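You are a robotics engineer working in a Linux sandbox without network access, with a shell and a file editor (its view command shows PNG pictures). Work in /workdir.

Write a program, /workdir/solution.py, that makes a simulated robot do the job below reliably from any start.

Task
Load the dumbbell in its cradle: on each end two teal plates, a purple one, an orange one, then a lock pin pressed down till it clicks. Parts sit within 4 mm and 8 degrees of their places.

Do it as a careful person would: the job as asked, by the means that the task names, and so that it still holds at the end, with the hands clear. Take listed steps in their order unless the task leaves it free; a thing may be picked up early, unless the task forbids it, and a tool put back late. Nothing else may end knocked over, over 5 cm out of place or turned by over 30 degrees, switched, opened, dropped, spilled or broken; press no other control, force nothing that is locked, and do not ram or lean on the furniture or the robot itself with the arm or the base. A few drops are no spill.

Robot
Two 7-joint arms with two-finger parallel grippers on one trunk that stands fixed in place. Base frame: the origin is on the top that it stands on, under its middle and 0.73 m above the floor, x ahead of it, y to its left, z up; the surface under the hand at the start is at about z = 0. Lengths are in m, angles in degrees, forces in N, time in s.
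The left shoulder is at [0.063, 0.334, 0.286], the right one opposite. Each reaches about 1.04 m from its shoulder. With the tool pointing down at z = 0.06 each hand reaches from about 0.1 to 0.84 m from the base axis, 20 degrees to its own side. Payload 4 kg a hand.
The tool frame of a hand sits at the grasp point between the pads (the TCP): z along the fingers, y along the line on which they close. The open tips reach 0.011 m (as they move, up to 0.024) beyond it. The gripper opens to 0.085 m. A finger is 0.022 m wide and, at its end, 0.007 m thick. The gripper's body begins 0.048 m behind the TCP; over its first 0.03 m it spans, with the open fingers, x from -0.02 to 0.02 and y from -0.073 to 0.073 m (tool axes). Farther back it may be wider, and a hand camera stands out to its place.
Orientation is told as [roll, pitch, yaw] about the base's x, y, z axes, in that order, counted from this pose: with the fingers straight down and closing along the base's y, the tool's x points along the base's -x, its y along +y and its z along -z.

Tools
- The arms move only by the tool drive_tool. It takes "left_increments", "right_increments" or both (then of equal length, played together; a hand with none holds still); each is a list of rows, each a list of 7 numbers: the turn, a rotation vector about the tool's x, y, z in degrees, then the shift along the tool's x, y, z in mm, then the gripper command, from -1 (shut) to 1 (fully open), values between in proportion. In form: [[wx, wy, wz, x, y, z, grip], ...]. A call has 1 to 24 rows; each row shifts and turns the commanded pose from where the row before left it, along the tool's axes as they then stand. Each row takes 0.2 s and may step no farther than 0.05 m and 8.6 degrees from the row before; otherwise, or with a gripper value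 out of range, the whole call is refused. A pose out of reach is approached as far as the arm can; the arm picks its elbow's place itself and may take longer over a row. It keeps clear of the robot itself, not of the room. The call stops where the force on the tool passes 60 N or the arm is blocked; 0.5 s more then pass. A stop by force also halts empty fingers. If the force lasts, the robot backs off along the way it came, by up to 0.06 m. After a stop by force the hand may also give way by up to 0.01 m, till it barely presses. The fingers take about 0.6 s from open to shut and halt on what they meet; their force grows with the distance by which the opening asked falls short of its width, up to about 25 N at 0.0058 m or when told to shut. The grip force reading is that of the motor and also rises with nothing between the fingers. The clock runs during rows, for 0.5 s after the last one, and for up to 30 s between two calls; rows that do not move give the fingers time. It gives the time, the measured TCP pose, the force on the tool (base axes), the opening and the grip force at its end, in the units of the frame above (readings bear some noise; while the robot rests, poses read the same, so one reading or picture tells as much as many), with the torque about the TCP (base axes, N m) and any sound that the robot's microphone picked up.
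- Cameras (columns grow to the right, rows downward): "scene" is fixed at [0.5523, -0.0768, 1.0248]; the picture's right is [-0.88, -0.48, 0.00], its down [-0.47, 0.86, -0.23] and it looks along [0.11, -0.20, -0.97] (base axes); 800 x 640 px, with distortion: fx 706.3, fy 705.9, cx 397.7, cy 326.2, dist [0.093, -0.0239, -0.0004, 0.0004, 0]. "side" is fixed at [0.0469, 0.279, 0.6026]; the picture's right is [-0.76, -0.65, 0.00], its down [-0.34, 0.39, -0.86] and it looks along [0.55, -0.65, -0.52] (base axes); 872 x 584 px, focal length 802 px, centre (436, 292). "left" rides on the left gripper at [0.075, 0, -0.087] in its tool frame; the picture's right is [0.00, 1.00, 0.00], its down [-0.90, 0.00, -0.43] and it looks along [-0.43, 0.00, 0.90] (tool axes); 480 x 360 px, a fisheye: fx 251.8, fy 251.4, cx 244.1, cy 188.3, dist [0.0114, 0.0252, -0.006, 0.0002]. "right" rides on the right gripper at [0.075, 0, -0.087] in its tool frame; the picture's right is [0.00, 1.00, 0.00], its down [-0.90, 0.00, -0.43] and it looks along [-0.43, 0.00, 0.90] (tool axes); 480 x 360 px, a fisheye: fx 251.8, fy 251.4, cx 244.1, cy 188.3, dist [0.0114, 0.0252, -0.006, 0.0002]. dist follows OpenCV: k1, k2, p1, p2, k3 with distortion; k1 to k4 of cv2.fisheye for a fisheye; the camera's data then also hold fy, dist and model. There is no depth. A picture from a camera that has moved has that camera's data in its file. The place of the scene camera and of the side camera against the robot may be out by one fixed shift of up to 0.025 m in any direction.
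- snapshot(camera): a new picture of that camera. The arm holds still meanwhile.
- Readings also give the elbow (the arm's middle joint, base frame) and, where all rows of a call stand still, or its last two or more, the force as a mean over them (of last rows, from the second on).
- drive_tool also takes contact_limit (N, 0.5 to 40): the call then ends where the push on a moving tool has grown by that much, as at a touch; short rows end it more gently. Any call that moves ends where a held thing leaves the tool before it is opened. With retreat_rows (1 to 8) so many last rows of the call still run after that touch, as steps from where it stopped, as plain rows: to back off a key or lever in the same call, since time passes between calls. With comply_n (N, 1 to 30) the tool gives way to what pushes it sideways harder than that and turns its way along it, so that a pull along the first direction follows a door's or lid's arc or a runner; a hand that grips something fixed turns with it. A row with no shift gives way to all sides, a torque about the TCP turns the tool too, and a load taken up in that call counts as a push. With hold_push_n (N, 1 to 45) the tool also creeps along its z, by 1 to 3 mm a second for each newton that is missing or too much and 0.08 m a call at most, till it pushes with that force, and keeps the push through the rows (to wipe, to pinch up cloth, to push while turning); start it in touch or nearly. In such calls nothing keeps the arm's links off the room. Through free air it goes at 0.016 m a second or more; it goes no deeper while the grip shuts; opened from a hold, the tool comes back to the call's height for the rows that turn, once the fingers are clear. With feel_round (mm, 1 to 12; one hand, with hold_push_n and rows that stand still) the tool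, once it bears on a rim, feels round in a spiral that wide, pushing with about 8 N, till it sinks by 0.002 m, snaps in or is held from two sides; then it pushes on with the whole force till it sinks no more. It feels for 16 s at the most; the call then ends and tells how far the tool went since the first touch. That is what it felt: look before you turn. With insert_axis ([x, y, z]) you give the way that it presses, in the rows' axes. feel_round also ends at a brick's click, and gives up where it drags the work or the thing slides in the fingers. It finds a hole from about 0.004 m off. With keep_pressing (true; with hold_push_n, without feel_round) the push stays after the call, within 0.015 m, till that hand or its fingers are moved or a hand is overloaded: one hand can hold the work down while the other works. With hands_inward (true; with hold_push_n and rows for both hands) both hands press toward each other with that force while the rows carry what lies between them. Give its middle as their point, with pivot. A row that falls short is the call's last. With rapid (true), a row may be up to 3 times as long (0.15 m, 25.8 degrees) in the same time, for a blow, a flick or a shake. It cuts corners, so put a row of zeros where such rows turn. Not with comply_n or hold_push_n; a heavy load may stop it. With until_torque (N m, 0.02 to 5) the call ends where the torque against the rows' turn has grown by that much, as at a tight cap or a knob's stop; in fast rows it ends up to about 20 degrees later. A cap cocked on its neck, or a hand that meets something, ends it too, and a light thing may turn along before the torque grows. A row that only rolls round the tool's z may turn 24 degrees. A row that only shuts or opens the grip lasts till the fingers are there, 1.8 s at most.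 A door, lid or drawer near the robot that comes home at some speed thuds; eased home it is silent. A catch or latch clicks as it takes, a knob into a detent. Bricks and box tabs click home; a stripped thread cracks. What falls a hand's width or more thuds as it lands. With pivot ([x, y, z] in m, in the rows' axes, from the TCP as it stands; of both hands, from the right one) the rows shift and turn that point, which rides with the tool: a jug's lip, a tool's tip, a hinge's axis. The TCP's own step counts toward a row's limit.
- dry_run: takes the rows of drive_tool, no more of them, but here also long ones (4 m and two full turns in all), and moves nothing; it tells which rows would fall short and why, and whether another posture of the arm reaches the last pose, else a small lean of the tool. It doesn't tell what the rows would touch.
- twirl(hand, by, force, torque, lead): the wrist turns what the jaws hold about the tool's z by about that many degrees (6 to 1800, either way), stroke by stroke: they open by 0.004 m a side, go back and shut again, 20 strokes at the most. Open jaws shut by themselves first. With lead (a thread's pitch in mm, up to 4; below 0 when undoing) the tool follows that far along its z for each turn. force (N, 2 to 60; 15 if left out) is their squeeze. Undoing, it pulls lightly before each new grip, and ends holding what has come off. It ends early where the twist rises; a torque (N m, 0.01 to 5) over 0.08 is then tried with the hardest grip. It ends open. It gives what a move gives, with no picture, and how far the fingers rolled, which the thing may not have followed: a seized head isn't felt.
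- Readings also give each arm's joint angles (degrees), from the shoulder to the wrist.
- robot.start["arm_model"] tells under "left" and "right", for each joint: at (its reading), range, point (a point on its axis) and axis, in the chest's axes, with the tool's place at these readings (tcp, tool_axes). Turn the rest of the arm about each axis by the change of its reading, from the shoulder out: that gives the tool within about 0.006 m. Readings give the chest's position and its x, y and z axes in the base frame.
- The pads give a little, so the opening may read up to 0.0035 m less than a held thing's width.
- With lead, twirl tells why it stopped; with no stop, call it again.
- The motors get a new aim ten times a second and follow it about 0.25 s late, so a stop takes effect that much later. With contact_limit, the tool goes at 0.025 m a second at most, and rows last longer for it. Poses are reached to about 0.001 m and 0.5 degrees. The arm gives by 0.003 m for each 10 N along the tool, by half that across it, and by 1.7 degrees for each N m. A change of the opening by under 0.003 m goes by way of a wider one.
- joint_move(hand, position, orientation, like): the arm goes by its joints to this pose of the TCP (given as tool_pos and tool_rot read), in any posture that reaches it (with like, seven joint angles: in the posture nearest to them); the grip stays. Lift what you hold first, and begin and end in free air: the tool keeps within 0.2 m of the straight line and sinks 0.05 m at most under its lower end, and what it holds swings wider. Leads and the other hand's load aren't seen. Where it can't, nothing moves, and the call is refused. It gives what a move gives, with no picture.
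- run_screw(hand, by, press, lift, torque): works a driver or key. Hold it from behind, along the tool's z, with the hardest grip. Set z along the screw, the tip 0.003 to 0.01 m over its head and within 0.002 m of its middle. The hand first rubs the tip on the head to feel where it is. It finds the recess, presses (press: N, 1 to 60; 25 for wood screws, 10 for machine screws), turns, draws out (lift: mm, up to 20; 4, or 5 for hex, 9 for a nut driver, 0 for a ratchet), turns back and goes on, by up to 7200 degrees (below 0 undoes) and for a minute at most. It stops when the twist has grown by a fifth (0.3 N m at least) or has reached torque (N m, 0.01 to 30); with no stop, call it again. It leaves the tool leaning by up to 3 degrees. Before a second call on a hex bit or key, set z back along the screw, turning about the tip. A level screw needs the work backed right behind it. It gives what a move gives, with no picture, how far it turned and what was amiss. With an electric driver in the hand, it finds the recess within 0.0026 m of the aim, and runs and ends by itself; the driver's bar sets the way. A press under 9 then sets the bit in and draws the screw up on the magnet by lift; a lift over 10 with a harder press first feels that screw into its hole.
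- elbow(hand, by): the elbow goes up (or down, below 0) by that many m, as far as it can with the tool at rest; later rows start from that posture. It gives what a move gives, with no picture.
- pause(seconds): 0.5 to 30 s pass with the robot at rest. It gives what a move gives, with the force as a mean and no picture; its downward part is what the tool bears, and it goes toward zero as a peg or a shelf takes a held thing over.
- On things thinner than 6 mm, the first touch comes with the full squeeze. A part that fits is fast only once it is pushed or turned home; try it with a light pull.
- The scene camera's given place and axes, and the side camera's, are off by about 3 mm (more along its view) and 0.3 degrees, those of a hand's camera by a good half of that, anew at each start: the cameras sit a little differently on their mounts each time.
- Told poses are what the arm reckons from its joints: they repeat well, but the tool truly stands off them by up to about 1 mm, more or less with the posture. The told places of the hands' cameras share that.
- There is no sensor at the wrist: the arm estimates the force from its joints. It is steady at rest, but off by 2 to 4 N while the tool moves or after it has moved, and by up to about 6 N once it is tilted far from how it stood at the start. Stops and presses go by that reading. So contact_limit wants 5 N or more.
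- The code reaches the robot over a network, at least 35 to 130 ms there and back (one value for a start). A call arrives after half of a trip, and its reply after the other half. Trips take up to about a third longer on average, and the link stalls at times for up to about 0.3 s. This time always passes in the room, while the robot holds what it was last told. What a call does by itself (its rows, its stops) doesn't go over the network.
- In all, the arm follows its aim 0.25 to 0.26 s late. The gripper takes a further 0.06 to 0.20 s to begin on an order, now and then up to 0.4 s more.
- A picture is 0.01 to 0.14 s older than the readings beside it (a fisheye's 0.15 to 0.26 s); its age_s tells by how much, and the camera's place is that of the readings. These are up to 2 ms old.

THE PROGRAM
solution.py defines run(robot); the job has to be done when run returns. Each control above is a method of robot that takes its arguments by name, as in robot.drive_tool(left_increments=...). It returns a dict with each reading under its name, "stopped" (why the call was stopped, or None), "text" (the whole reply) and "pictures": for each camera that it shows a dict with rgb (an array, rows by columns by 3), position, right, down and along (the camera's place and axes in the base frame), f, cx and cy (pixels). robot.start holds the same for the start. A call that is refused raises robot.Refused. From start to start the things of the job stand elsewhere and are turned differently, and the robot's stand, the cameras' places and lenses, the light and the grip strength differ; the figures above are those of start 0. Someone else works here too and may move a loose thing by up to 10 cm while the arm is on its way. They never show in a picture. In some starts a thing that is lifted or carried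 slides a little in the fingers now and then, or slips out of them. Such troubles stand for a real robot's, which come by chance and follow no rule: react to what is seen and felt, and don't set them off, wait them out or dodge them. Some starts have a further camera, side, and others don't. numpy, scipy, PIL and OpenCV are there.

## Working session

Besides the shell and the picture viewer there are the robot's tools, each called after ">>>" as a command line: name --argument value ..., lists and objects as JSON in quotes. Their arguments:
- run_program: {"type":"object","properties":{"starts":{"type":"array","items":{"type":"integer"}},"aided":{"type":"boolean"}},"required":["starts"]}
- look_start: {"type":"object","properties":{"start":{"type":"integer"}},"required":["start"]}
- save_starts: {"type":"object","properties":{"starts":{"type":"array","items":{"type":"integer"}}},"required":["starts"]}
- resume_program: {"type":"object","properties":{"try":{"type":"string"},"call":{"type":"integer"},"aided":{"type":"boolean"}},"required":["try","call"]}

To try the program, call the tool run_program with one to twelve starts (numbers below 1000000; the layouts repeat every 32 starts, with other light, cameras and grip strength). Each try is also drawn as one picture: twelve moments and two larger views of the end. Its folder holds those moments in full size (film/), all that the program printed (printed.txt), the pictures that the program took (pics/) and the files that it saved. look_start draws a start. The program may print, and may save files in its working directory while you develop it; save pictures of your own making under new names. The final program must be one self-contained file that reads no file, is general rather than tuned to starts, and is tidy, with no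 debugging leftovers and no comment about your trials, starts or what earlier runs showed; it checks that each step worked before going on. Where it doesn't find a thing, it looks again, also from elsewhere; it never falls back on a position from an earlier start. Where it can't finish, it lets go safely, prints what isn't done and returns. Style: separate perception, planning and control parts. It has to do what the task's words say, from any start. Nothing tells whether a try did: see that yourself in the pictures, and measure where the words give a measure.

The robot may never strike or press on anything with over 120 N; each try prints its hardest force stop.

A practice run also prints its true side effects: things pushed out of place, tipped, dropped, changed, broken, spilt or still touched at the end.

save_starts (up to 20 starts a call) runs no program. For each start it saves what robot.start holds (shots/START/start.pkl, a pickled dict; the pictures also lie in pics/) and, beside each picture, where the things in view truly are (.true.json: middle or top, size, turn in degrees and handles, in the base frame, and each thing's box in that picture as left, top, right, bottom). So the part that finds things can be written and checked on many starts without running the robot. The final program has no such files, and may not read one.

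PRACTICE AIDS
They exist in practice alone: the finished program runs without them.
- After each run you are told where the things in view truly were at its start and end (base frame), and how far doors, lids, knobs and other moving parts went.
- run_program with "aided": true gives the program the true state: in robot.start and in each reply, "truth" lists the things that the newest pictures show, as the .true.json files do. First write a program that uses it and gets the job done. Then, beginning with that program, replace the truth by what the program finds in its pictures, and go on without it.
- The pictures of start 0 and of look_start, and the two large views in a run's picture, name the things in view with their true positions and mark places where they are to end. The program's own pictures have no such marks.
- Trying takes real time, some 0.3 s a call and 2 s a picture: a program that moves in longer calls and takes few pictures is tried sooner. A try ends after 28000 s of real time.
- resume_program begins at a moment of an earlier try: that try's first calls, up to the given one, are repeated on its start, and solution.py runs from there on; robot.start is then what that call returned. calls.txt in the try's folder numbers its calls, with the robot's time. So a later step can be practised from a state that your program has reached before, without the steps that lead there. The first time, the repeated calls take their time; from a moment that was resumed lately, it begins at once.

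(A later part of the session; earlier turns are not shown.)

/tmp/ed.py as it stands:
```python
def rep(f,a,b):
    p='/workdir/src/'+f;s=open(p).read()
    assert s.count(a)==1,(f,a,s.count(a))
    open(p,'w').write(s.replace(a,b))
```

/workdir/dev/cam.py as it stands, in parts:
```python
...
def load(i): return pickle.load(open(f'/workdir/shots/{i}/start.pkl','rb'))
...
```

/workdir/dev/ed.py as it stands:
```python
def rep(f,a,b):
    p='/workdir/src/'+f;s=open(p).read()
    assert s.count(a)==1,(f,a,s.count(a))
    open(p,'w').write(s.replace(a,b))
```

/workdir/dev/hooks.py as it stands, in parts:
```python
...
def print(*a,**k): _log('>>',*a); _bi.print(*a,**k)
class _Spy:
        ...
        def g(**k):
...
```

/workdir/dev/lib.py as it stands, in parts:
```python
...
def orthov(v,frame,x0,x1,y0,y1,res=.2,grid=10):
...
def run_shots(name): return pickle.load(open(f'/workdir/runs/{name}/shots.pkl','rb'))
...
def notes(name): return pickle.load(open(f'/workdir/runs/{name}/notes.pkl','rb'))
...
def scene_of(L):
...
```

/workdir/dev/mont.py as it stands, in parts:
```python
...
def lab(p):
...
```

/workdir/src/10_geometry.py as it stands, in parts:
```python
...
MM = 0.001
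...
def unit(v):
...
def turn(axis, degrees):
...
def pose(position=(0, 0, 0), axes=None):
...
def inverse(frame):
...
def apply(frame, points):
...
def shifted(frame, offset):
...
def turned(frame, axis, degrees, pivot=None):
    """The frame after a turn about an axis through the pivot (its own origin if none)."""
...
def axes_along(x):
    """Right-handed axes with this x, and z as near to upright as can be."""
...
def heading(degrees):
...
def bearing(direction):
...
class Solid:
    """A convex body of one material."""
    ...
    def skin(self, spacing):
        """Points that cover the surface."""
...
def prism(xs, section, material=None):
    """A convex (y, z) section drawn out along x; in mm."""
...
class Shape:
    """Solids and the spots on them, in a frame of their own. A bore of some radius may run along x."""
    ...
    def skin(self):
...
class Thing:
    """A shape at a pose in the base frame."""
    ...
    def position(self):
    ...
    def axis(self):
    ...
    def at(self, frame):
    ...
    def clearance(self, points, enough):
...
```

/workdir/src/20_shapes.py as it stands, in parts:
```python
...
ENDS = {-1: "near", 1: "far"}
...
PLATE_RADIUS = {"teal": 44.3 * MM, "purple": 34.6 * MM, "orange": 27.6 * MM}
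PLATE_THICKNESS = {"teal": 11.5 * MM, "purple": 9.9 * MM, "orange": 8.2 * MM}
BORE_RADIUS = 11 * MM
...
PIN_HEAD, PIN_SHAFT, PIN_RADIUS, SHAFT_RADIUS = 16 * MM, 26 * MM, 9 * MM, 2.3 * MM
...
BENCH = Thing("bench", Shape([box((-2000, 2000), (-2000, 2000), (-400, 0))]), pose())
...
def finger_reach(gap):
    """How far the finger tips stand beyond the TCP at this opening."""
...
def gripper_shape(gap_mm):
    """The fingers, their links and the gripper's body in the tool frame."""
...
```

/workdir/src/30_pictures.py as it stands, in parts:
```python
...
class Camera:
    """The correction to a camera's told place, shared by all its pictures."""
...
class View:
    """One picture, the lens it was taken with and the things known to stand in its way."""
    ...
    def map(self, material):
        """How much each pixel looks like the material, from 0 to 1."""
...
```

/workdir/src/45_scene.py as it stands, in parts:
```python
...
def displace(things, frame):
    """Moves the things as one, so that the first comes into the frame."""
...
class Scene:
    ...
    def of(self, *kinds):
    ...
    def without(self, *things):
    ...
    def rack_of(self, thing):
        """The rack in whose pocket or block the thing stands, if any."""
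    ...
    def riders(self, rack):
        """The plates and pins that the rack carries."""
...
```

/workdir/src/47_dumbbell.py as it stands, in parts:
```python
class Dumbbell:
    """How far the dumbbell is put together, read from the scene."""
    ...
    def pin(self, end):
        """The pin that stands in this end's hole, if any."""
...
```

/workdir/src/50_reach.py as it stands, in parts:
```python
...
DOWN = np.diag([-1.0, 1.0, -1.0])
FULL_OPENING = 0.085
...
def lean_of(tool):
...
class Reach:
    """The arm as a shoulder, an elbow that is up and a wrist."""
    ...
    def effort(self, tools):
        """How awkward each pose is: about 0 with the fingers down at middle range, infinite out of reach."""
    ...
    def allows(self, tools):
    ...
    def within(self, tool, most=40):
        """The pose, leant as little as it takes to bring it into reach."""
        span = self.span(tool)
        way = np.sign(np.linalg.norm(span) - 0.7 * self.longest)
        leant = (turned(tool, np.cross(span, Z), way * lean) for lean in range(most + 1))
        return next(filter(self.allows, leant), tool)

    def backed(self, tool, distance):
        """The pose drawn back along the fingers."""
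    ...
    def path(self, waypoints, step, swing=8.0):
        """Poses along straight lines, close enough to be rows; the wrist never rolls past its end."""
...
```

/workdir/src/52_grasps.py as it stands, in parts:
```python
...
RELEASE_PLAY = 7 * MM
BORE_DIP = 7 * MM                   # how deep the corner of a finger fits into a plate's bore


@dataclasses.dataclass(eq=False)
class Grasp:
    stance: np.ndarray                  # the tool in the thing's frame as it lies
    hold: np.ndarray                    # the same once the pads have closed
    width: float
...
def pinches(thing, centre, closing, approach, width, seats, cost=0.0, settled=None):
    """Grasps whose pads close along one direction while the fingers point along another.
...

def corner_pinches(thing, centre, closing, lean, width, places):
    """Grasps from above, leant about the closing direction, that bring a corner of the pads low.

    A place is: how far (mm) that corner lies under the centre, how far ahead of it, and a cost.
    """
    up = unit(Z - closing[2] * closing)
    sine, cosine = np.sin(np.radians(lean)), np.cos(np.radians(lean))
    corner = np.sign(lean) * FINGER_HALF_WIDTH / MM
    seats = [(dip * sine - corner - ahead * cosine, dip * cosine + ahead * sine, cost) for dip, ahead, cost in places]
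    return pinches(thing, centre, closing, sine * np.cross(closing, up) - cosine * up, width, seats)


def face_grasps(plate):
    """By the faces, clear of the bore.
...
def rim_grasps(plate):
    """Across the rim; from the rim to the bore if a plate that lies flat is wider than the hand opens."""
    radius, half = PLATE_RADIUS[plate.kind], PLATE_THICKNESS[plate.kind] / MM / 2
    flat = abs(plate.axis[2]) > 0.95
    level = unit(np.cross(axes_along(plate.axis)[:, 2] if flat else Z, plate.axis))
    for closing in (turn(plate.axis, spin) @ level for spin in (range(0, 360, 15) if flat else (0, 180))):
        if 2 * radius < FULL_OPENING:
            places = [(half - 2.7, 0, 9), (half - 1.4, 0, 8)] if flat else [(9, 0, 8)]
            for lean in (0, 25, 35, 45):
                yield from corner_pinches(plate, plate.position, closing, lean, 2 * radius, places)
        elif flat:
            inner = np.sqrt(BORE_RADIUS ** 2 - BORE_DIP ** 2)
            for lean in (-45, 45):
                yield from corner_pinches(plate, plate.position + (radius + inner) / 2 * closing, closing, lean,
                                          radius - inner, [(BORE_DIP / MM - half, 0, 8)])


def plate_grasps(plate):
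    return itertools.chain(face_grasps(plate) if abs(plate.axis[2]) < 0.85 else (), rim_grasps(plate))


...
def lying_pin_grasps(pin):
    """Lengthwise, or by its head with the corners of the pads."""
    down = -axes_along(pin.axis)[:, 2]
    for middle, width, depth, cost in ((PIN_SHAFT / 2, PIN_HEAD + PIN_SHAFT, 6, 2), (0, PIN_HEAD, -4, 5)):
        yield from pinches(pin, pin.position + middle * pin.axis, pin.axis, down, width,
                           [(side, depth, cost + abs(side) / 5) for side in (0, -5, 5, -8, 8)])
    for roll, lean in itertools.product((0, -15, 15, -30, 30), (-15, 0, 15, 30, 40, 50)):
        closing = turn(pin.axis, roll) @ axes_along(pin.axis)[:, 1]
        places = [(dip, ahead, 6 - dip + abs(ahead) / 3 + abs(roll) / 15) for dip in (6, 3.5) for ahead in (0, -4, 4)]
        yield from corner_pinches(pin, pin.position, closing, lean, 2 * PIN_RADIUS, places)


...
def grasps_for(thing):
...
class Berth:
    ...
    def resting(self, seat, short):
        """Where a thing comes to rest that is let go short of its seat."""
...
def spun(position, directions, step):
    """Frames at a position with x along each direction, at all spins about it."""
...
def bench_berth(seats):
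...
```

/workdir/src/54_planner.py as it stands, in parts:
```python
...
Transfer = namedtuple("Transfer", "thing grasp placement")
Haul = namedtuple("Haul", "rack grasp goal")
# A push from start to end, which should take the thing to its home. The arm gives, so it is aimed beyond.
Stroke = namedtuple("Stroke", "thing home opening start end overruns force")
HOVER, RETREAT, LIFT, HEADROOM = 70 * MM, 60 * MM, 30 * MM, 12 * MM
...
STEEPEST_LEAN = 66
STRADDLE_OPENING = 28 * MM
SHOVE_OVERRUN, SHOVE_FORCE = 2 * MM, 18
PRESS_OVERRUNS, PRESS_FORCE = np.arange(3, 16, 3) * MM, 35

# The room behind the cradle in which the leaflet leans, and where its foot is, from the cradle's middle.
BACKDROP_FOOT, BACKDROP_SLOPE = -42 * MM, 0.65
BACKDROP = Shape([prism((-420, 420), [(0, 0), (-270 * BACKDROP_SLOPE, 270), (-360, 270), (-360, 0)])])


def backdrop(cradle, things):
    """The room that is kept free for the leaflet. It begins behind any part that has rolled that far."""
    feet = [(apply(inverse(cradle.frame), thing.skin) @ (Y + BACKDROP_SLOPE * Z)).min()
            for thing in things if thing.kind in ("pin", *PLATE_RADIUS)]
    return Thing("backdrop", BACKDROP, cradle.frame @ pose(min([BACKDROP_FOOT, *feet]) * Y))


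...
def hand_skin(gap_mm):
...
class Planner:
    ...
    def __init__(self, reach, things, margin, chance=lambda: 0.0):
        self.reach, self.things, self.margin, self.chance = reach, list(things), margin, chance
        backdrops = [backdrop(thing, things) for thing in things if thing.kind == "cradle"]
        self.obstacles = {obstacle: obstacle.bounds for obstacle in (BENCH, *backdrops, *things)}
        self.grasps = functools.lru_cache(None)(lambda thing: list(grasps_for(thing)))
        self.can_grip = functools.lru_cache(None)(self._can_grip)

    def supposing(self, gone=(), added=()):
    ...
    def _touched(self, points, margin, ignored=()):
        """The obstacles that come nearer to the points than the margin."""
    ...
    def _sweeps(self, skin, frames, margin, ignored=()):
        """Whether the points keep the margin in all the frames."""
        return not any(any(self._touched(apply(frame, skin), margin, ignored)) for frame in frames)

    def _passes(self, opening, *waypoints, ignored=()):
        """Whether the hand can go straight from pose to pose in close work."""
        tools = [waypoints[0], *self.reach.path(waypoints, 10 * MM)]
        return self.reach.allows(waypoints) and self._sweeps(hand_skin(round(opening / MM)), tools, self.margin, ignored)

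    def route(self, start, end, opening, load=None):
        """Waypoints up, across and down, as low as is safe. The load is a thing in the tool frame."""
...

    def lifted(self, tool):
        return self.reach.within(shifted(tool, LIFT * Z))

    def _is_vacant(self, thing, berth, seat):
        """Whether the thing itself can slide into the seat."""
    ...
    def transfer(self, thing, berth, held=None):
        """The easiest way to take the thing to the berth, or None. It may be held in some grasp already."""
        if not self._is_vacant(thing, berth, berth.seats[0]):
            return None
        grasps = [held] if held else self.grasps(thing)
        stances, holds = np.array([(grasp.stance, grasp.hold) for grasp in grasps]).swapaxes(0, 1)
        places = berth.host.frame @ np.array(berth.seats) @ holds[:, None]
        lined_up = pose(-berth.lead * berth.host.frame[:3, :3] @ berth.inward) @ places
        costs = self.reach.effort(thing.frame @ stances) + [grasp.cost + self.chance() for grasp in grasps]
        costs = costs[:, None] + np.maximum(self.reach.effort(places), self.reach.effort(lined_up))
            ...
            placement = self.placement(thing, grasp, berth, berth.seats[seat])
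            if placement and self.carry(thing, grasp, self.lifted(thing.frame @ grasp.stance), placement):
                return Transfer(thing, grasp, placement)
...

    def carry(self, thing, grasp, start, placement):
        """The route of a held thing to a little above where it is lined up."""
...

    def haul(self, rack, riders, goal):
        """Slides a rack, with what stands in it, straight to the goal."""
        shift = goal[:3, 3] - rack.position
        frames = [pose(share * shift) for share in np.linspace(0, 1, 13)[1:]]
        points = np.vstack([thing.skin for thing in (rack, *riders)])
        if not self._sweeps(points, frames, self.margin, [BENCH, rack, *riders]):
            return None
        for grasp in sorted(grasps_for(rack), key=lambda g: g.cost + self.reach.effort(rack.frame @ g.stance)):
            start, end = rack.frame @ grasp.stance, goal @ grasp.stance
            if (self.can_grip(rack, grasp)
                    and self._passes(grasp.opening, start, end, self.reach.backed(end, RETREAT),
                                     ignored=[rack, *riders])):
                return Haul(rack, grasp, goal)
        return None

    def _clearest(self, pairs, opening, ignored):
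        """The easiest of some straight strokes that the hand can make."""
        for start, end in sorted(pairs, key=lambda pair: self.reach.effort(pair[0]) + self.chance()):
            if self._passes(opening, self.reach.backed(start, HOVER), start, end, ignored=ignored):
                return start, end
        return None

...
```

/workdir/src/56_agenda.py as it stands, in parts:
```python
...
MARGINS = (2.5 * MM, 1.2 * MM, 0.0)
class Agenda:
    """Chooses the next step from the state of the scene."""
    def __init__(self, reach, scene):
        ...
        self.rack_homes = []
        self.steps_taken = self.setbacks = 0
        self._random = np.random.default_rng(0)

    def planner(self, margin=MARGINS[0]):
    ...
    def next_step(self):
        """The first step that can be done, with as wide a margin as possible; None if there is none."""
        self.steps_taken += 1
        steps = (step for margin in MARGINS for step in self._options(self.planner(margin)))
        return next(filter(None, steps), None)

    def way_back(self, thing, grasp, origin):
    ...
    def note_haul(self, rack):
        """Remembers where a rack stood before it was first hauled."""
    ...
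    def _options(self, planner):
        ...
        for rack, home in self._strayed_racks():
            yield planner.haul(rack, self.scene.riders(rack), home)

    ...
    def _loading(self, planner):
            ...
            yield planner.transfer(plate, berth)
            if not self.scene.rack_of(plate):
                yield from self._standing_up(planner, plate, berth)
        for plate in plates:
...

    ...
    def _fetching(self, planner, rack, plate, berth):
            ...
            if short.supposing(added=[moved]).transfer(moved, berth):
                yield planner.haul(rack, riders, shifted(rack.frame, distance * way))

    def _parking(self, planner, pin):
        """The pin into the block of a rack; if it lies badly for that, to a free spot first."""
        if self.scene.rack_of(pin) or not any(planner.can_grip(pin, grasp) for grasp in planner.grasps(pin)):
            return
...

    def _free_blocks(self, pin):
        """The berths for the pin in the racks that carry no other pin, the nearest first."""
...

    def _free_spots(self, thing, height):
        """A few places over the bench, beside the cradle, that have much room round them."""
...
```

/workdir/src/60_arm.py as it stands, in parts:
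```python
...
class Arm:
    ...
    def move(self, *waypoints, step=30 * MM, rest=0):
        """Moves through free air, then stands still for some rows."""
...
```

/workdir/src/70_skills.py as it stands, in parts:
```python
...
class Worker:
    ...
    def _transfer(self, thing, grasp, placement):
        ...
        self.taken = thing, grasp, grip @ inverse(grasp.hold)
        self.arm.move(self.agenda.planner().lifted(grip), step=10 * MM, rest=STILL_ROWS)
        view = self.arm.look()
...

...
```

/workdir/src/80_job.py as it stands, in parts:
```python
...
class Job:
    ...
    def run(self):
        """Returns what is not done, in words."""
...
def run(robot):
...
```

```bash
cd /workdir
python3 - <<'E'
exec(open('/workdir/dev/ed.py').read())
# ---- grasps
rep('52_grasps.py','''def corner_pinches(thing, centre, closing, lean, width, places):
    """Grasps from above, leant about the closing direction, that bring a corner of the pads low.

    A place is: how far (mm) that corner lies under the centre, how far ahead of it, and a cost.
    """
    up = unit(Z - closing[2] * closing)
''','''def corner_pinches(thing, centre, closing, lean, width, places, up=Z):
    """Grasps from above, leant about the closing direction, that bring a corner of the pads low.

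    A place is: how far (mm) that corner lies under the centre, how far ahead of it, and a cost.
    """
    up = unit(up - (up @ closing) * closing)
''')
rep('52_grasps.py','''    """Across the rim; from the rim to the bore if a plate that lies flat is wider than the hand opens."""
    radius, half = PLATE_RADIUS[plate.kind], PLATE_THICKNESS[plate.kind] / MM / 2
    flat = abs(plate.axis[2]) > 0.95
    level = unit(np.cross(axes_along(plate.axis)[:, 2] if flat else Z, plate.axis))
    for closing in (turn(plate.axis, spin) @ level for spin in (range(0, 360, 15) if flat else (0, 180))):
        if 2 * radius < FULL_OPENING:
            places = [(half - 2.7, 0, 9), (half - 1.4, 0, 8)] if flat else [(9, 0, 8)]
            for lean in (0, 25, 35, 45):
                yield from corner_pinches(plate, plate.position, closing, lean, 2 * radius, places)
        elif flat:
            inner = np.sqrt(BORE_RADIUS ** 2 - BORE_DIP ** 2)
            for lean in (-45, 45):
                yield from corner_pinches(plate, plate.position + (radius + inner) / 2 * closing, closing, lean,
                                          radius - inner, [(BORE_DIP / MM - half, 0, 8)])


def plate_grasps(plate):
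    return itertools.chain(face_grasps(plate) if abs(plate.axis[2]) < 0.85 else (), rim_grasps(plate))
''','''    """Across the rim."""
    radius, half = PLATE_RADIUS[plate.kind], PLATE_THICKNESS[plate.kind] / MM / 2
    flat = abs(plate.axis[2]) > 0.95
    places = [(half - 2.7, 0, 9), (half - 1.4, 0, 8)] if flat else [(9, 0, 8)]
    for spin, lean in itertools.product(range(0, 360, 15 if flat else 180), (0, 25, 35, 45)):
        closing = turn(plate.axis, spin) @ axes_along(plate.axis)[:, 1]
        yield from corner_pinches(plate, plate.position, closing, lean, 2 * radius, places)


def bore_grasps(plate):
    """From the rim to the bore, into which one finger dips a corner."""
    radius, half = PLATE_RADIUS[plate.kind], PLATE_THICKNESS[plate.kind] / 2
    dip = min(7 * MM, 2 * half - 2.7 * MM)
    inner = np.sqrt(BORE_RADIUS ** 2 - dip ** 2)
    for spin, lean in itertools.product(range(0, 360, 15), (-45, 45)):
        closing = turn(plate.axis, spin) @ axes_along(plate.axis)[:, 1]
        yield from corner_pinches(plate, plate.position + (radius + inner) / 2 * closing, closing, lean,
                                  radius - inner, [((dip - half) / MM, 0, 12)], plate.axis * plate.axis[2])


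def plate_grasps(plate):
    if abs(plate.axis[2]) < 0.85:
        yield from face_grasps(plate)
    if abs(plate.axis[2]) > 0.5:
        yield from bore_grasps(plate)
    if 2 * PLATE_RADIUS[plate.kind] < FULL_OPENING:
        yield from rim_grasps(plate)
''')
rep('52_grasps.py','''BORE_DIP = 7 * MM                   # how deep the corner of a finger fits into a plate's bore
''','')
rep('52_grasps.py','''    for roll, lean in itertools.product((0, -15, 15, -30, 30), (-15, 0, 15, 30, 40, 50)):
''','''    for lean in (-55, -40, -25, 25, 40, 55):
        yield from corner_pinches(pin, pin.position + PIN_SHAFT / 2 * pin.axis, pin.axis, lean, PIN_HEAD + PIN_SHAFT,
                                  [(6, 0, 6)])
    for roll, lean in itertools.product((0, -15, 15, -30, 30), (-50, -30, -15, 0, 15, 30, 40, 50, 60)):
''')
# ---- planner
rep('54_planner.py','''# The room behind the cradle in which the leaflet leans, and where its foot is, from the cradle's middle.
BACKDROP_FOOT, BACKDROP_SLOPE = -42 * MM, 0.65
BACKDROP = Shape([prism((-420, 420), [(0, 0), (-270 * BACKDROP_SLOPE, 270), (-360, 270), (-360, 0)])])


def backdrop(cradle, things):
    """The room that is kept free for the leaflet. It begins behind any part that has rolled that far."""
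    feet = [(apply(inverse(cradle.frame), thing.skin) @ (Y + BACKDROP_SLOPE * Z)).min()
            for thing in things if thing.kind in ("pin", *PLATE_RADIUS)]
    return Thing("backdrop", BACKDROP, cradle.frame @ pose(min([BACKDROP_FOOT, *feet]) * Y))
''','''# The room behind the cradle in which the leaflet leans: its foot (mm from the cradle's middle) and its slope.
BACKDROP_FOOT = ((-420, -42), (-200, -42), (-100, -60), (100, -60), (200, -42), (420, -42))
BACKDROP_SLOPE = 0.65
BACKDROP = Shape([Solid(np.array([(x, back, z) for x, y in stretch for z in (0, 270)
                                  for back in (y - BACKDROP_SLOPE * z, -400)]) * MM)
                  for stretch in zip(BACKDROP_FOOT, BACKDROP_FOOT[1:])])


def backdrop(cradle, things):
    """The room that is kept free for the leaflet. It begins behind any part that has rolled that far."""
    parts = [thing.skin for thing in things if thing.kind in ("pin", *PLATE_RADIUS)]
    x, y, z = apply(inverse(cradle.frame), np.vstack([cradle.position, *parts])).T
    lead = y + BACKDROP_SLOPE * z - np.interp(x, *np.transpose(BACKDROP_FOOT) * MM)
    return Thing("backdrop", BACKDROP, cradle.frame @ pose(min(lead.min(), 0) * Y))
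''')
rep('54_planner.py','''Haul = namedtuple("Haul", "rack grasp goal")
''','''Haul = namedtuple("Haul", "thing grasp goal")
Poke = namedtuple("Poke", "thing start end")
''')
rep('54_planner.py','''    def lifted(self, tool):
        return self.reach.within(shifted(tool, LIFT * Z))

''','''    def is_grippable(self, thing):
        return any(self.can_grip(thing, grasp) for grasp in self.grasps(thing))

''')
rep('54_planner.py','''self.carry(thing, grasp, self.lifted(thing.frame @ grasp.stance), placement)''','''self.carry(thing, grasp, thing.frame @ grasp.stance, placement)''')
rep('54_planner.py','''        if not self._is_vacant(thing, berth, berth.seats[0]):
            return None
''','''        if not (self._is_vacant(thing, berth, berth.seats[0]) and (held or self.is_grippable(thing))):
            return None
''')
rep('54_planner.py','''    def haul(self, rack, riders, goal):
        """Slides a rack, with what stands in it, straight to the goal."""
        shift = goal[:3, 3] - rack.position
        frames = [pose(share * shift) for share in np.linspace(0, 1, 13)[1:]]
        points = np.vstack([thing.skin for thing in (rack, *riders)])
        if not self._sweeps(points, frames, self.margin, [BENCH, rack, *riders]):
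            return None
        for grasp in sorted(grasps_for(rack), key=lambda g: g.cost + self.reach.effort(rack.frame @ g.stance)):
            start, end = rack.frame @ grasp.stance, goal @ grasp.stance
            if (self.can_grip(rack, grasp)
                    and self._passes(grasp.opening, start, end, self.reach.backed(end, RETREAT),
                                     ignored=[rack, *riders])):
                return Haul(rack, grasp, goal)
        return None
''','''    def slides(self, things, shift):
        """Whether the things can slide that far together. They may graze what they stand on or lie against."""
        points = np.vstack([thing.skin for thing in things])
        grazed = list(self._touched(points, self.margin + MM, things))
        frames = [pose(share * shift) for share in np.linspace(0, 1, 13)[1:]]
        return (self._sweeps(points, frames, self.margin, [*things, *grazed])
                and self._sweeps(points + 2 * MM * Z, frames, -1.5 * MM, things))

    def haul(self, thing, riders, shift):
        """Slides a gripped thing, with what stands in it."""
        if not self.slides([thing, *riders], shift):
            return None
        grasps = [grasp for grasp in self.grasps(thing) if self.can_grip(thing, grasp)]
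        for grasp in sorted(grasps, key=lambda grasp: grasp.cost + self.reach.effort(thing.frame @ grasp.stance)):
            start = thing.frame @ grasp.stance
            end = shifted(start, shift)
            if self._passes(grasp.opening, start, end, self.reach.backed(end, RETREAT), ignored=[thing, *riders]):
                return Haul(thing, grasp, shifted(thing.frame, shift))
        return None

    def poke(self, thing, shift):
        """Pushes a loose part along, low down, with the tips of the shut fingers."""
        if not self.slides([thing], shift):
            return None
        way, fingers = unit(shift), gripper_shape(0).skin
        tips = fingers[fingers[:, 2] > finger_reach(0) - MM]
        attitudes = [turn(Z, bearing(way) + yaw) @ turn(Y, lean) @ DOWN
                     for yaw in range(0, 360, 30) for lean in range(-60, 61, 15)]
        starts = [pose(np.r_[thing.position[:2], thing.skin[:, 2].min() + height] - tip - back * way, axes)
                  for axes, height in itertools.product(attitudes, (4 * MM, 9 * MM))
                  for tip in [np.r_[(tips @ axes.T).mean(0)[:2], (tips @ axes.T)[:, 2].min()]]
                  for back in [self._standoff(thing, fingers @ axes.T - tip, way, height)]]
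        for start in sorted(starts, key=lambda start: self.reach.effort(start) + self.chance()):
            end = shifted(start, shift + POKE_GAP * way)
            if (self._passes(0, start, self.reach.backed(start, HOVER))
                    and self._passes(0, start, end, self.reach.backed(end, RETREAT), ignored=[thing])):
                return Poke(thing, start, end)
        return None

    @staticmethod
    def _standoff(thing, hand, way, height):
        hand = hand + np.r_[thing.position[:2], thing.skin[:, 2].min() + height]
        return next((back for back in np.arange(0, 0.1, 2 * MM)
                     if thing.clearance(hand - back * way, 2 * POKE_GAP) >= POKE_GAP), 0)
''')
rep('54_planner.py','''STRADDLE_OPENING = 28 * MM
''','''STRADDLE_OPENING, POKE_GAP = 28 * MM, 3 * MM
''')
rep('70_skills.py','''self.arm.move(self.agenda.planner().lifted(grip), step''','''self.arm.move(self.reach.within(shifted(grip, LIFT * Z)), step''')
# ---- agenda
rep('56_agenda.py','''        steps = (step for margin in MARGINS for step in self._options(self.planner(margin)))
        return next(filter(None, steps), None)
''','''        planners = [self.planner(margin) for margin in MARGINS]
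        sources = (self._freeing, self._options) if self.setbacks_in_a_row % 3 == 2 else (self._options, self._freeing)
        return next(filter(None, (step for source in sources for planner in planners for step in source(planner))), None)
''')
rep('56_agenda.py','self.steps_taken = self.setbacks = 0','self.steps_taken = self.setbacks = self.setbacks_in_a_row = 0')
rep('56_agenda.py','planner.haul(rack, self.scene.riders(rack), home)','planner.haul(rack, self.scene.riders(rack), home[:3, 3] - rack.position)')
rep('56_agenda.py','planner.haul(rack, riders, shifted(rack.frame, distance * way))','planner.haul(rack, riders, distance * way)')
rep('56_agenda.py','''not any(planner.can_grip(pin, grasp) for grasp in planner.grasps(pin)):''','''not planner.is_grippable(pin):''')
rep('56_agenda.py','''            if not self.scene.rack_of(plate):
                yield from self._standing_up''','''            if not self.scene.rack_of(plate) and planner.is_grippable(plate):
                yield from self._standing_up''')
rep('56_agenda.py','''    def _free_blocks(self, pin):''','''    def _freeing(self, planner):
        """Moves that give a loose part more room: it is carried clear, or else dragged or pushed out."""
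        placed = Dumbbell(self.scene).parts()
        for part in self.scene.of(*PLATE_RADIUS, "pin"):
            if part in placed or self.scene.rack_of(part) or self._lies_free(planner, part):
                continue
            level = [heading(degrees) for degrees in range(0, 360, 30)]
            postures = ([(PIN_RADIUS, level)] if part.kind == "pin" else
                        [(PLATE_RADIUS[part.kind], level), (PLATE_THICKNESS[part.kind] / 2, [Z, -Z])])
            for height, directions in postures:
                for spot in self._free_spots(part, height):
                    yield planner.transfer(part, bench_berth(spun(spot, directions, 15)))
            outward = self._free_spots(part, 0)[0] - part.position
            ways = sorted(map(heading, range(0, 360, 20)), key=lambda way: planner.chance() - way @ unit(outward))
            for way, distance in itertools.product(ways, (60 * MM, 40 * MM, 25 * MM)):
                moved = part.at(shifted(part.frame, distance * way))
                if planner.slides([part], distance * way) and planner.supposing([part], [moved]).is_grippable(moved):
                    yield planner.haul(part, [], distance * way) or planner.poke(part, distance * way)

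    def _lies_free(self, planner, part):
        room = min(other.clearance(part.skin, 30 * MM) for other in self.scene.without(part))
        return room > 20 * MM and planner.is_grippable(part)

    def _free_blocks(self, pin):''')
E
cat > dev/t_rec.py <<'E'
# whole recovery of the sampled drops, offline.  t_rec.py [indices | kind]
exec(open('/workdir/dev/lib.py').read())
import collections,time
D=pickle.load(open('/workdir/v/drops.pkl','rb'))
def settle(sc,t):
    for k in range(40):
        P=t.skin-[0,0,.0005]
        if min([P[:,2].min()]+[o.clearance(P,.01) for o in sc.without(t)])<0: break
        t.frame=shifted(t.frame,-.0005*Z)
def one(i):
    d=D[i];sc=scene_of(d['things']);t=sc.things[d['which']];B=Dumbbell(sc);sc.clicked=[B.pin(e) for e in ENDS if B.pin(e)]
    ag=Agenda(Reach(load(d['s']),'right'),sc);t0=time.time();out=[];ok=False
    for n in range(7):
        st=ag.next_step()
        if st is None: out.append('NONE');break
        own='' if st[0] is t else '(%s)'%st[0].kind
        if isinstance(st,Transfer):
            q=st.placement;st.thing.frame=q.berth.resting(q.seat,0);out.append(own+q.berth.host.kind+('%.0f'%(st.grasp.width*1e3)))
            if q.berth.host.kind=='bar' and st.thing.kind=='pin': st.thing.frame=shifted(st.thing.frame,-.01*Z);sc.clicked.append(st.thing)
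            if q.berth.host.kind in('bar','rack') and st.thing is t: ok=True;break
        elif isinstance(st,Haul):
            out.append(own+'haul')
            if st[0].kind=='rack': ag.note_haul(st[0])
            displace([st[0],*(sc.riders(st[0]) if st[0].kind=='rack' else [])],st.goal);settle(sc,t)
        elif isinstance(st,Poke):
            sh=(st.end-st.start)[:3,3];out.append(own+'poke%.0f@%.0f/l%.0f'%(np.linalg.norm(sh)*1e3,bearing(sh),lean_of(st.start)));st.thing.frame=shifted(st.thing.frame,sh-.003*unit(sh));settle(sc,st.thing)
        else: out.append('stroke');st.thing.frame=st.home
    return i,ok,out,time.time()-t0
def desc(i):
    d=D[i];k,f=d['things'][d['which']];c=[g for kk,g in d['things'] if kk=='cradle'][0]
    return '%d %s %s %s %.0f'%(i,k,d['mode'],((f-c)[:3,3]*1e3).round().astype(int).tolist(),bearing(f[:3,0]))
if __name__=='__main__':
    from multiprocessing import Pool
    A=sys.argv[1:];I=[int(a) for a in A] if A and A[0].isdigit() else [i for i,d in enumerate(D) if not A or A[0] in d['mode']]
    with Pool(2) as P: O=P.map(one,I,1)
    C=collections.Counter();F=collections.Counter()
    for i,ok,out,dt in O:
        key=D[i]['mode'][:4];C[key]+=1;F[key]+=not ok
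        if not ok or len(I)<40 or dt>60: print(desc(i),'OK' if ok else 'FAIL',' '.join(out),'[%.0fs]'%dt)
    print(dict(C),'fail',dict(F),'time %.0f'%sum(o[3] for o in O))
    print(collections.Counter(' '.join(x.split('@')[0].rstrip('0123456789') for x in o[2] if x[0]!='(') for o in O).most_common(14))
E
export OMP_NUM_THREADS=1 OPENBLAS_NUM_THREADS=1; time python3 dev/t_rec.py 1 23 45 71 81 82 86 98 100 115 125 128 137 139 153 158 177 180 192 208 213 216 235 238 241 243 274 278 280 295
```

```text
Still running in the background as job /tmp/bash_jobs.1000/e3f6dfc8ea22 (pid 7699).
```

```bash
cat /tmp/bash_jobs.1000/e3f6dfc8ea22/stdout /tmp/bash_jobs.1000/e3f6dfc8ea22/stderr
```

```text
1 pin lying [-20, 52, 21] 22 OK (pin)bar18 bench42 rack18 [4s]
23 pin lying [-12, -53, 21] -38 OK poke28@0/l15 bench16 rack18 [22s]
45 teal lean46 [239, 154, 37] 115 OK bench36 bar12 [4s]
71 pin lying [109, -6, 13] -89 FAIL NONE [103s]
81 pin lying [2, 26, 21] 11 FAIL NONE [83s]
82 teal lean44 [-209, 111, 38] 138 OK (teal)bar12 (teal)bar12 (rack)haul (teal)bar12 bench36 bar12 [7s]
86 pin lying [100, -11, 21] 78 FAIL NONE [126s]
98 pin lying [-100, -31, 21] 172 OK (pin)bar18 poke43@-40/l15 bench16 bench42 rack18 [105s]
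100 orange up [96, 33, 40] 36 FAIL NONE [134s]
115 pin lying [-97, -2, 21] -159 FAIL (pin)bar18 NONE [107s]
125 pin lying [99, 36, 21] 63 FAIL poke28@-40/l30 NONE [142s]
128 pin lying [88, 27, 21] -37 FAIL NONE [121s]
137 pin lying [-91, 41, 21] 165 OK (pin)bar18 poke63@-160/l30 bench18 rack18 [26s]
139 pin lying [77, -49, 21] 163 FAIL NONE [36s]
153 pin lying [-98, 18, 21] 93 FAIL (pin)bar18 NONE [144s]
158 pin lying [130, 3, 9] 66 OK poke63@-40/l45 bench18 rack18 [17s]
177 pin lying [-109, -29, 9] 105 FAIL (pin)bar18 NONE [49s]
180 pin lying [112, 40, 9] -63 OK poke63@100/l45 rack18 [35s]
192 teal lean36 [132, -41, 41] 157 OK bench36 bar12 [4s]
208 pin lying [46, 41, 21] 167 OK poke43@0/l30 poke43@140/l30 poke63@0/l0 bench42 rack18 [116s]
213 teal lean40 [138, 192, 59] 19 OK (teal)bar12 (teal)bar12 bench36 bar12 [4s]
216 pin lying [-77, -39, 21] -167 FAIL (pin)bar18 NONE [52s]
235 pin lying [-112, -28, 9] 176 FAIL (pin)bar18 NONE [41s]
238 pin lying [-88, -54, 21] -175 FAIL (pin)bar18 poke43@180/l15 NONE [94s]
241 pin lying [114, -7, 13] 34 OK poke28@-80/l60 bench16 rack18 [92s]
243 teal up [282, 204, 64] 16 OK poke43@-120/l30 bar12 [5s]
274 teal flat [-157, 50, 6] 0 OK (teal)bar12 poke63@-160/l0 bench36 bar12 [17s]
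278 pin lying [-98, -53, 21] 5 OK (pin)bar18 poke43@180/l15 bench16 rack18 [38s]
280 pin lying [64, -41, 21] -123 FAIL NONE [40s]
295 teal flat [-141, 69, 6] 0 OK (rack)haul (teal)bar12 poke63@180/l0 bench36 bar12 [12s]
{'lyin': 22, 'lean': 4, 'up': 2, 'flat': 2} fail {'lyin': 13, 'lean': 0, 'up': 1, 'flat': 0} time 1779
[('NONE', 12), ('poke bench rack', 5), ('bench bar', 4), ('poke NONE', 2), ('poke bench bar', 2), ('bench rack', 1), ('poke bench bench rack', 1), ('poke rack', 1), ('poke poke poke bench rack', 1), ('poke bar', 1)]

real	14m53.112s
user	29m21.287s
sys	0m0.955s
```

```bash
cd /workdir && export OMP_NUM_THREADS=1 OPENBLAS_NUM_THREADS=1; cat > /tmp/p.py <<'E'
import sys;sys.argv=['x']
src=open('/workdir/dev/t_rec.py').read().split("if __name__")[0]
exec(src)
import cProfile,pstats
print(len(hand_skin(0)),len(hand_skin(40)),len(gripper_shape(0).skin))
cProfile.run('print(one(180))','/tmp/prof')
pstats.Stats('/tmp/prof').sort_stats('cumtime').print_stats(22)
E
python3 /tmp/p.py | cut -c1-150 | grep -v "^$"
```

```text
7474 7538 6294
(180, True, ['poke63@100/l45', 'rack18'], 72.88024592399597)
Wed Dec 23 19:02:45 2026    /tmp/prof
         43491227 function calls (43438647 primitive calls) in 72.879 seconds
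   Ordered by: cumulative time
   List reduced from 281 to 22 due to restriction <22>
   ncalls  tottime  percall  cumtime  percall filename:lineno(function)
        1    0.000    0.000   72.884   72.884 {built-in method builtins.exec}
        1    0.000    0.000   72.884   72.884 <string>:1(<module>)
        1    0.000    0.000   72.884   72.884 <string>:10(one)
        2    0.000    0.000   72.879   36.440 /workdir/src/56_agenda.py:20(next_step)
   9965/5    0.050    0.000   72.814   14.563 {built-in method builtins.next}
       29    0.000    0.000   72.814    2.511 /workdir/src/56_agenda.py:25(<genexpr>)
       27    0.002    0.000   69.809    2.586 /workdir/src/56_agenda.py:163(_freeing)
       23    0.555    0.024   65.139    2.832 /workdir/src/54_planner.py:169(poke)
    82070    0.091    0.000   29.717    0.000 /workdir/src/10_geometry.py:243(clearance)
    82070    7.734    0.000   29.398    0.000 /workdir/src/10_geometry.py:234(distances)
     4968    0.277    0.000   28.459    0.006 /workdir/src/54_planner.py:188(_standoff)
     9936    3.052    0.000   28.014    0.003 /workdir/src/54_planner.py:191(<genexpr>)
     4895    0.024    0.000   25.048    0.005 /workdir/src/50_reach.py:67(backed)
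     4946    0.042    0.000   25.001    0.005 /workdir/src/50_reach.py:60(within)
    78579    2.778    0.000   24.712    0.000 /workdir/src/50_reach.py:43(effort)
    73608    0.186    0.000   23.415    0.000 /workdir/src/50_reach.py:57(allows)
  2204186   15.648    0.000   15.648    0.000 {method 'reduce' of 'numpy.ufunc' objects}
    10691    0.037    0.000   12.809    0.001 /workdir/src/54_planner.py:70(_passes)
   235737    0.335    0.000   12.617    0.000 /workdir/src/50_reach.py:50(<genexpr>)
   402957    1.755    0.000   11.712    0.000 /workdir/src/10_geometry.py:60(angle_between)
  1119282    3.397    0.000    9.736    0.000 /workdir/src/10_geometry.py:9(unit)
```

```bash
cd /workdir && python3 - <<'E'
exec(open('/workdir/dev/ed.py').read())
s=open('/workdir/src/54_planner.py').read()
a=s.index('    def poke(self');b=s.index('    def _clearest')
s=s[:a]+'''    def poke(self, thing, shift):
        """Pushes a loose part along with the tips of the shut fingers."""
        way, fingers, points = unit(shift), gripper_shape(0).skin, thing.skin
        behind = -((points - thing.position) @ way)[np.abs((points - thing.position) @ np.cross(Z, way)) < 12 * MM].min()
        starts = []
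        for yaw, lean, height in itertools.product(range(0, 360, 30), range(-60, 61, 15), (5, 9, 13, 30)):
            axes = turn(Z, yaw) @ turn(Y, lean) @ DOWN
            tool = pose(np.r_[thing.position[:2], points[:, 2].min() + height * MM] - finger_reach(0) * axes[:, 2], axes)
            hand = apply(tool, fingers)
            hand = hand[hand[:, 2] < points[:, 2].max() - 3 * MM]
            if len(hand):
                starts.append(shifted(tool, -(((hand - thing.position) @ way).max() + behind + POKE_GAP) * way))
        strokes = [(start, shifted(start, shift + POKE_GAP * way)) for start in starts if self._passes(0, start)]
        stroke = self._clearest(strokes, 0, [thing])
        return stroke and Poke(thing, *stroke)

'''+s[b:]
open('/workdir/src/54_planner.py','w').write(s)
rep('54_planner.py','''            if self._passes(opening, self.reach.backed(start, HOVER), start, end, ignored=ignored):
                return start, end''','''            if (self._passes(opening, start, end, ignored=ignored)
                    and self._passes(opening, start, self.reach.backed(start, HOVER), ignored=ignored)
                    and self._passes(opening, end, self.reach.backed(end, RETREAT), ignored=ignored)):
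                return start, end''')
rep('54_planner.py','''        """Whether the points keep the margin in all the frames."""
        return not any(any(self._touched(apply(frame, skin), margin, ignored)) for frame in frames)
''','''        """Whether the points keep the margin in all the frames. A few of them are tried first."""
        batches = itertools.chain([np.vstack([apply(frame, skin[::17]) for frame in frames])],
                                  (apply(frame, skin) for frame in frames))
        return not any(any(self._touched(points, margin, ignored)) for points in batches)
''')
rep('54_planner.py','''        tools = [waypoints[0], *self.reach.path(waypoints, 10 * MM)]
        return self.reach.allows(waypoints) and self._sweeps(hand_skin(round(opening / MM)), tools, self.margin, ignored)
''','''        tools = [waypoints[0], *self.reach.path(waypoints, 10 * MM)]
        clear = self._sweeps(hand_skin(round(opening / MM)), tools, self.margin, ignored)
        return clear and self.reach.allows(waypoints)
''')
rep('54_planner.py','''        if not self.slides([thing, *riders], shift):
            return None
        grasps = [grasp for grasp in self.grasps(thing) if self.can_grip(thing, grasp)]
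''','''        if not self.slides([thing, *riders], shift):
            return None
        grasps = [grasp for grasp in (*self.grasps(thing), *self.rough_grasps(thing)) if self.can_grip(thing, grasp)]
''')
rep('54_planner.py','''        self.can_grip = functools''','''        self.rough_grasps = functools.lru_cache(None)(lambda thing: list(rough_grasps_for(thing)))
        self.can_grip = functools''')
rep('52_grasps.py','''

@dataclasses.dataclass(eq=False)
class Berth:''','''

def rough_grasps_for(thing):
    """A pin's head from any side. That will do to drag the pin, but leaves unknown how it sits."""
    if thing.kind == "pin":
        for yaw, lean in itertools.product(range(0, 360, 15), (0, 20, 35, 50, 60)):
            places = [(dip, ahead, 12 - dip - ahead / 3) for dip in (5, 1) for ahead in (0, -4)]
            yield from corner_pinches(thing, thing.position, heading(yaw), lean, 2 * PIN_RADIUS + 2 * MM, places)


@dataclasses.dataclass(eq=False)
class Berth:''')
rep('52_grasps.py','''    down = -axes_along(pin.axis)[:, 2]
    for middle, width, depth, cost in ((PIN_SHAFT / 2, PIN_HEAD + PIN_SHAFT, 6, 2), (0, PIN_HEAD, -4, 5)):
        yield from pinches(pin, pin.position + middle * pin.axis, pin.axis, down, width,
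                           [(side, depth, cost + abs(side) / 5) for side in (0, -5, 5, -8, 8)])
    for lean in (-55, -40, -25, 25, 40, 55):
        yield from corner_pinches(pin, pin.position + PIN_SHAFT / 2 * pin.axis, pin.axis, lean, PIN_HEAD + PIN_SHAFT,
                                  [(6, 0, 6)])
''','''    for middle, width, depth, cost in ((PIN_SHAFT / 2, PIN_HEAD + PIN_SHAFT, 6, 2), (0, PIN_HEAD, -4, 5)):
        for spin in (0, -20, 20, -40, 40, -55, 55):
            approach = turn(pin.axis, spin) @ -axes_along(pin.axis)[:, 2]
            yield from pinches(pin, pin.position + middle * pin.axis, pin.axis, approach, width,
                               [(side, depth, cost + abs(side) / 5 + abs(spin) / 10) for side in (0, -5, 5, -8, 8)])
''')
rep('50_reach.py','''        span = self.span(tool)
        way = np.sign(np.linalg.norm(span) - 0.7 * self.longest)
        leant = (turned(tool, np.cross(span, Z), way * lean) for lean in range(most + 1))
        return next(filter(self.allows, leant), tool)
''','''        if self.allows(tool):
            return tool
        span = self.span(tool)
        way = np.sign(np.linalg.norm(span) - 0.7 * self.longest)
        leant = np.array([turned(tool, np.cross(span, Z), way * lean) for lean in range(most + 1)])
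        return leant[np.isfinite(self.effort(leant)).argmax()]
''')
E
export OMP_NUM_THREADS=1 OPENBLAS_NUM_THREADS=1; time timeout 570 python3 dev/t_rec.py 71 81 86 100 115 125 128 139 153 177 216 235 238 280
```

```text
71 pin lying [109, -6, 13] -89 OK poke28@100/l15 haul rack18 [138s]
81 pin lying [2, 26, 21] 11 OK bench16 rack18 [3s]
86 pin lying [100, -11, 21] 78 FAIL haul NONE [224s]
100 orange up [96, 33, 40] 36 OK poke28@-20/l30 bar55 [14s]
115 pin lying [-97, -2, 21] -159 FAIL (pin)bar18 NONE [33s]
125 pin lying [99, 36, 21] 63 FAIL poke43@-40/l45 poke28@-100/l0 NONE [172s]
128 pin lying [88, 27, 21] -37 OK haul bench42 rack18 [129s]
139 pin lying [77, -49, 21] 163 OK haul haul bench18 rack18 [18s]
153 pin lying [-98, 18, 21] 93 FAIL (pin)bar18 poke43@-120/l45 NONE [54s]
177 pin lying [-109, -29, 9] 105 FAIL (pin)bar18 NONE [9s]
216 pin lying [-77, -39, 21] -167 FAIL (pin)bar18 NONE [15s]
235 pin lying [-112, -28, 9] 176 FAIL (pin)bar18 NONE [10s]
238 pin lying [-88, -54, 21] -175 OK (pin)bar18 haul bench18 rack18 [38s]
280 pin lying [64, -41, 21] -123 FAIL NONE [9s]
{'lyin': 13, 'up': 1} fail {'lyin': 8, 'up': 0} time 866
[('NONE', 5), ('haul bench rack', 2), ('poke haul rack', 1), ('bench rack', 1), ('haul NONE', 1), ('poke bar', 1), ('poke poke NONE', 1), ('haul haul bench rack', 1), ('poke NONE', 1)]
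real	7m25.066s
user	13m16.577s
sys	0m17.483s
```

```bash
cd /workdir && export OMP_NUM_THREADS=1 OPENBLAS_NUM_THREADS=1; cat > /tmp/p.py <<'E'
import sys;A=sys.argv[1:];sys.argv=['x']
exec(open('/workdir/dev/t_rec.py').read().split("if __name__")[0])
for i in map(int,A):
    d=D[i];sc=scene_of(d['things']);t=sc.things[d['which']];ag=Agenda(Reach(load(d['s']),'right'),sc);P=ag.planner(.0012);print(desc(i))
    for w in range(0,360,20):
        o=''
        for dist in (.06,.025):
            sh=dist*heading(w);m=t.at(shifted(t.frame,sh))
            if P.slides([t],sh):
                t0=time.time();g=P.supposing([t],[m]).is_grippable(m);t1=time.time();h=P.haul(t,[],sh);t2=time.time();p=P.poke(t,sh);t3=time.time()
                o+=' %s%s%s(%.1f %.1f %.1f)'%('G'*g,'H'*bool(h),'P'*bool(p),t1-t0,t2-t1,t3-t2)
        if o: print(w,o,end=' | ')
    print()
E
python3 /tmp/p.py 177 235 216 280
```

```text
177 pin lying [-109, -29, 9] 105
140  G(0.1 0.9 0.1) G(0.1 0.0 0.1) | 160  G(0.0 0.0 0.1) G(0.1 0.0 0.1) | 180  G(0.1 0.0 0.1) G(0.1 0.0 0.1) | 200  G(0.1 0.0 0.1) | 220  (0.2 0.0 0.1) | 
235 pin lying [-112, -28, 9] 176
160  G(0.1 0.8 0.1) (0.3 0.0 0.1) | 180  G(0.0 0.0 0.1) (0.4 0.0 0.1) | 200  G(0.1 0.0 0.1) | 220  (0.3 0.0 0.1) | 
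216 pin lying [-77, -39, 21] -167
180  G(0.1 0.8 0.1) (0.4 0.0 0.1) | 200  (0.4 0.0 0.1) | 220  (0.3 0.0 0.1) | 300  (0.3 0.0 0.1) | 320  (0.3 0.0 0.1) | 340  G(0.1 0.0 0.2) (0.3 0.0 0.2) | 
280 pin lying [64, -41, 21] -123
0  G(0.1 0.8 0.1) (0.3 0.0 0.1) | 180  G(0.3 0.0 0.1) (0.3 0.0 0.1) | 
```

```bash
cd /workdir && export OMP_NUM_THREADS=1 OPENBLAS_NUM_THREADS=1; cat > /tmp/p.py <<'E'
exec(open('/workdir/dev/lib.py').read())
ims=[]
for run in ('017_start8','017_start18','017_start21','017_start24','017_start26','017_start29'):
    S=run_shots(run);H=[p for p in S if p['cam']=='right']
    ims.append(cv2.resize(np.asarray(H[4]['rgb'])[:,:,::-1],(400,300)))
cv2.imwrite('v/a.png',np.vstack([np.hstack(ims[:3]),np.hstack(ims[3:])]))
E
python3 /tmp/p.py
```

```text
(no output)
```

View /workdir/v/a.png

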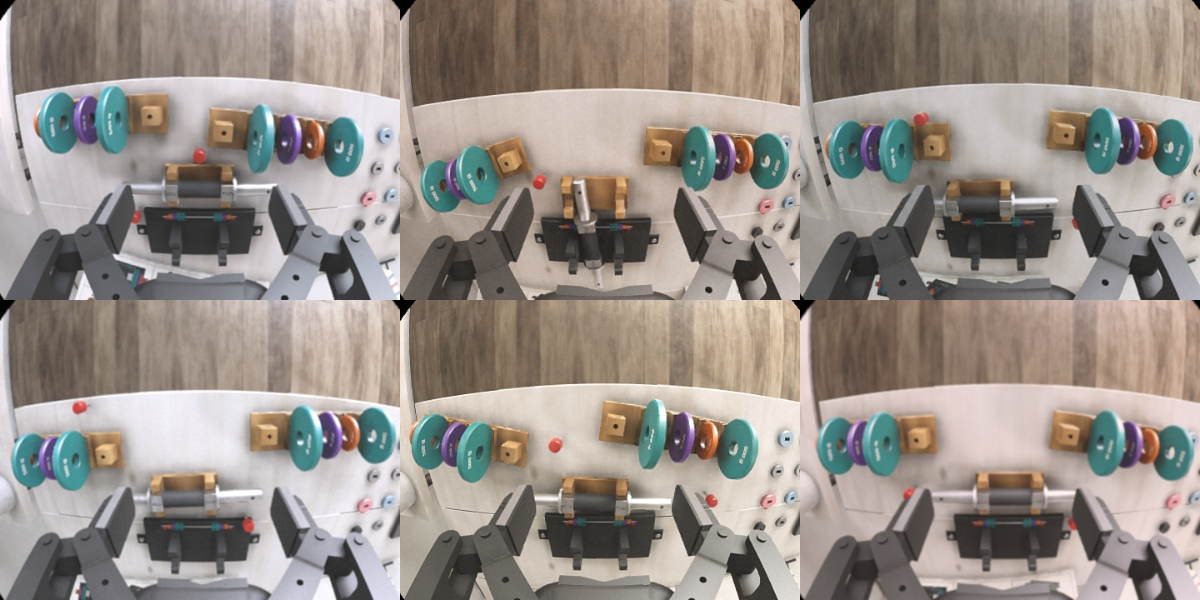

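```bash
cd /workdir && export OMP_NUM_THREADS=1 OPENBLAS_NUM_THREADS=1; cat > /tmp/p.py <<'E'
exec(open('/workdir/dev/lib.py').read())
ims=[]
for run in ('017_start8','017_start18','017_start24'):
    S=run_shots(run);c=[f for k,f in notes(run)[-1][2] if k=='cradle'][0]
    row=[]
    for p in (S[0],S[3]):
        row.append(orthov(View(p,Camera()),c,-380,280,-280,100,res=1.1,grid=100))
    ims.append(np.hstack(row))
cv2.imwrite('v/a.png',np.vstack(ims))
E
python3 /tmp/p.py
```

```text
(no output)
```

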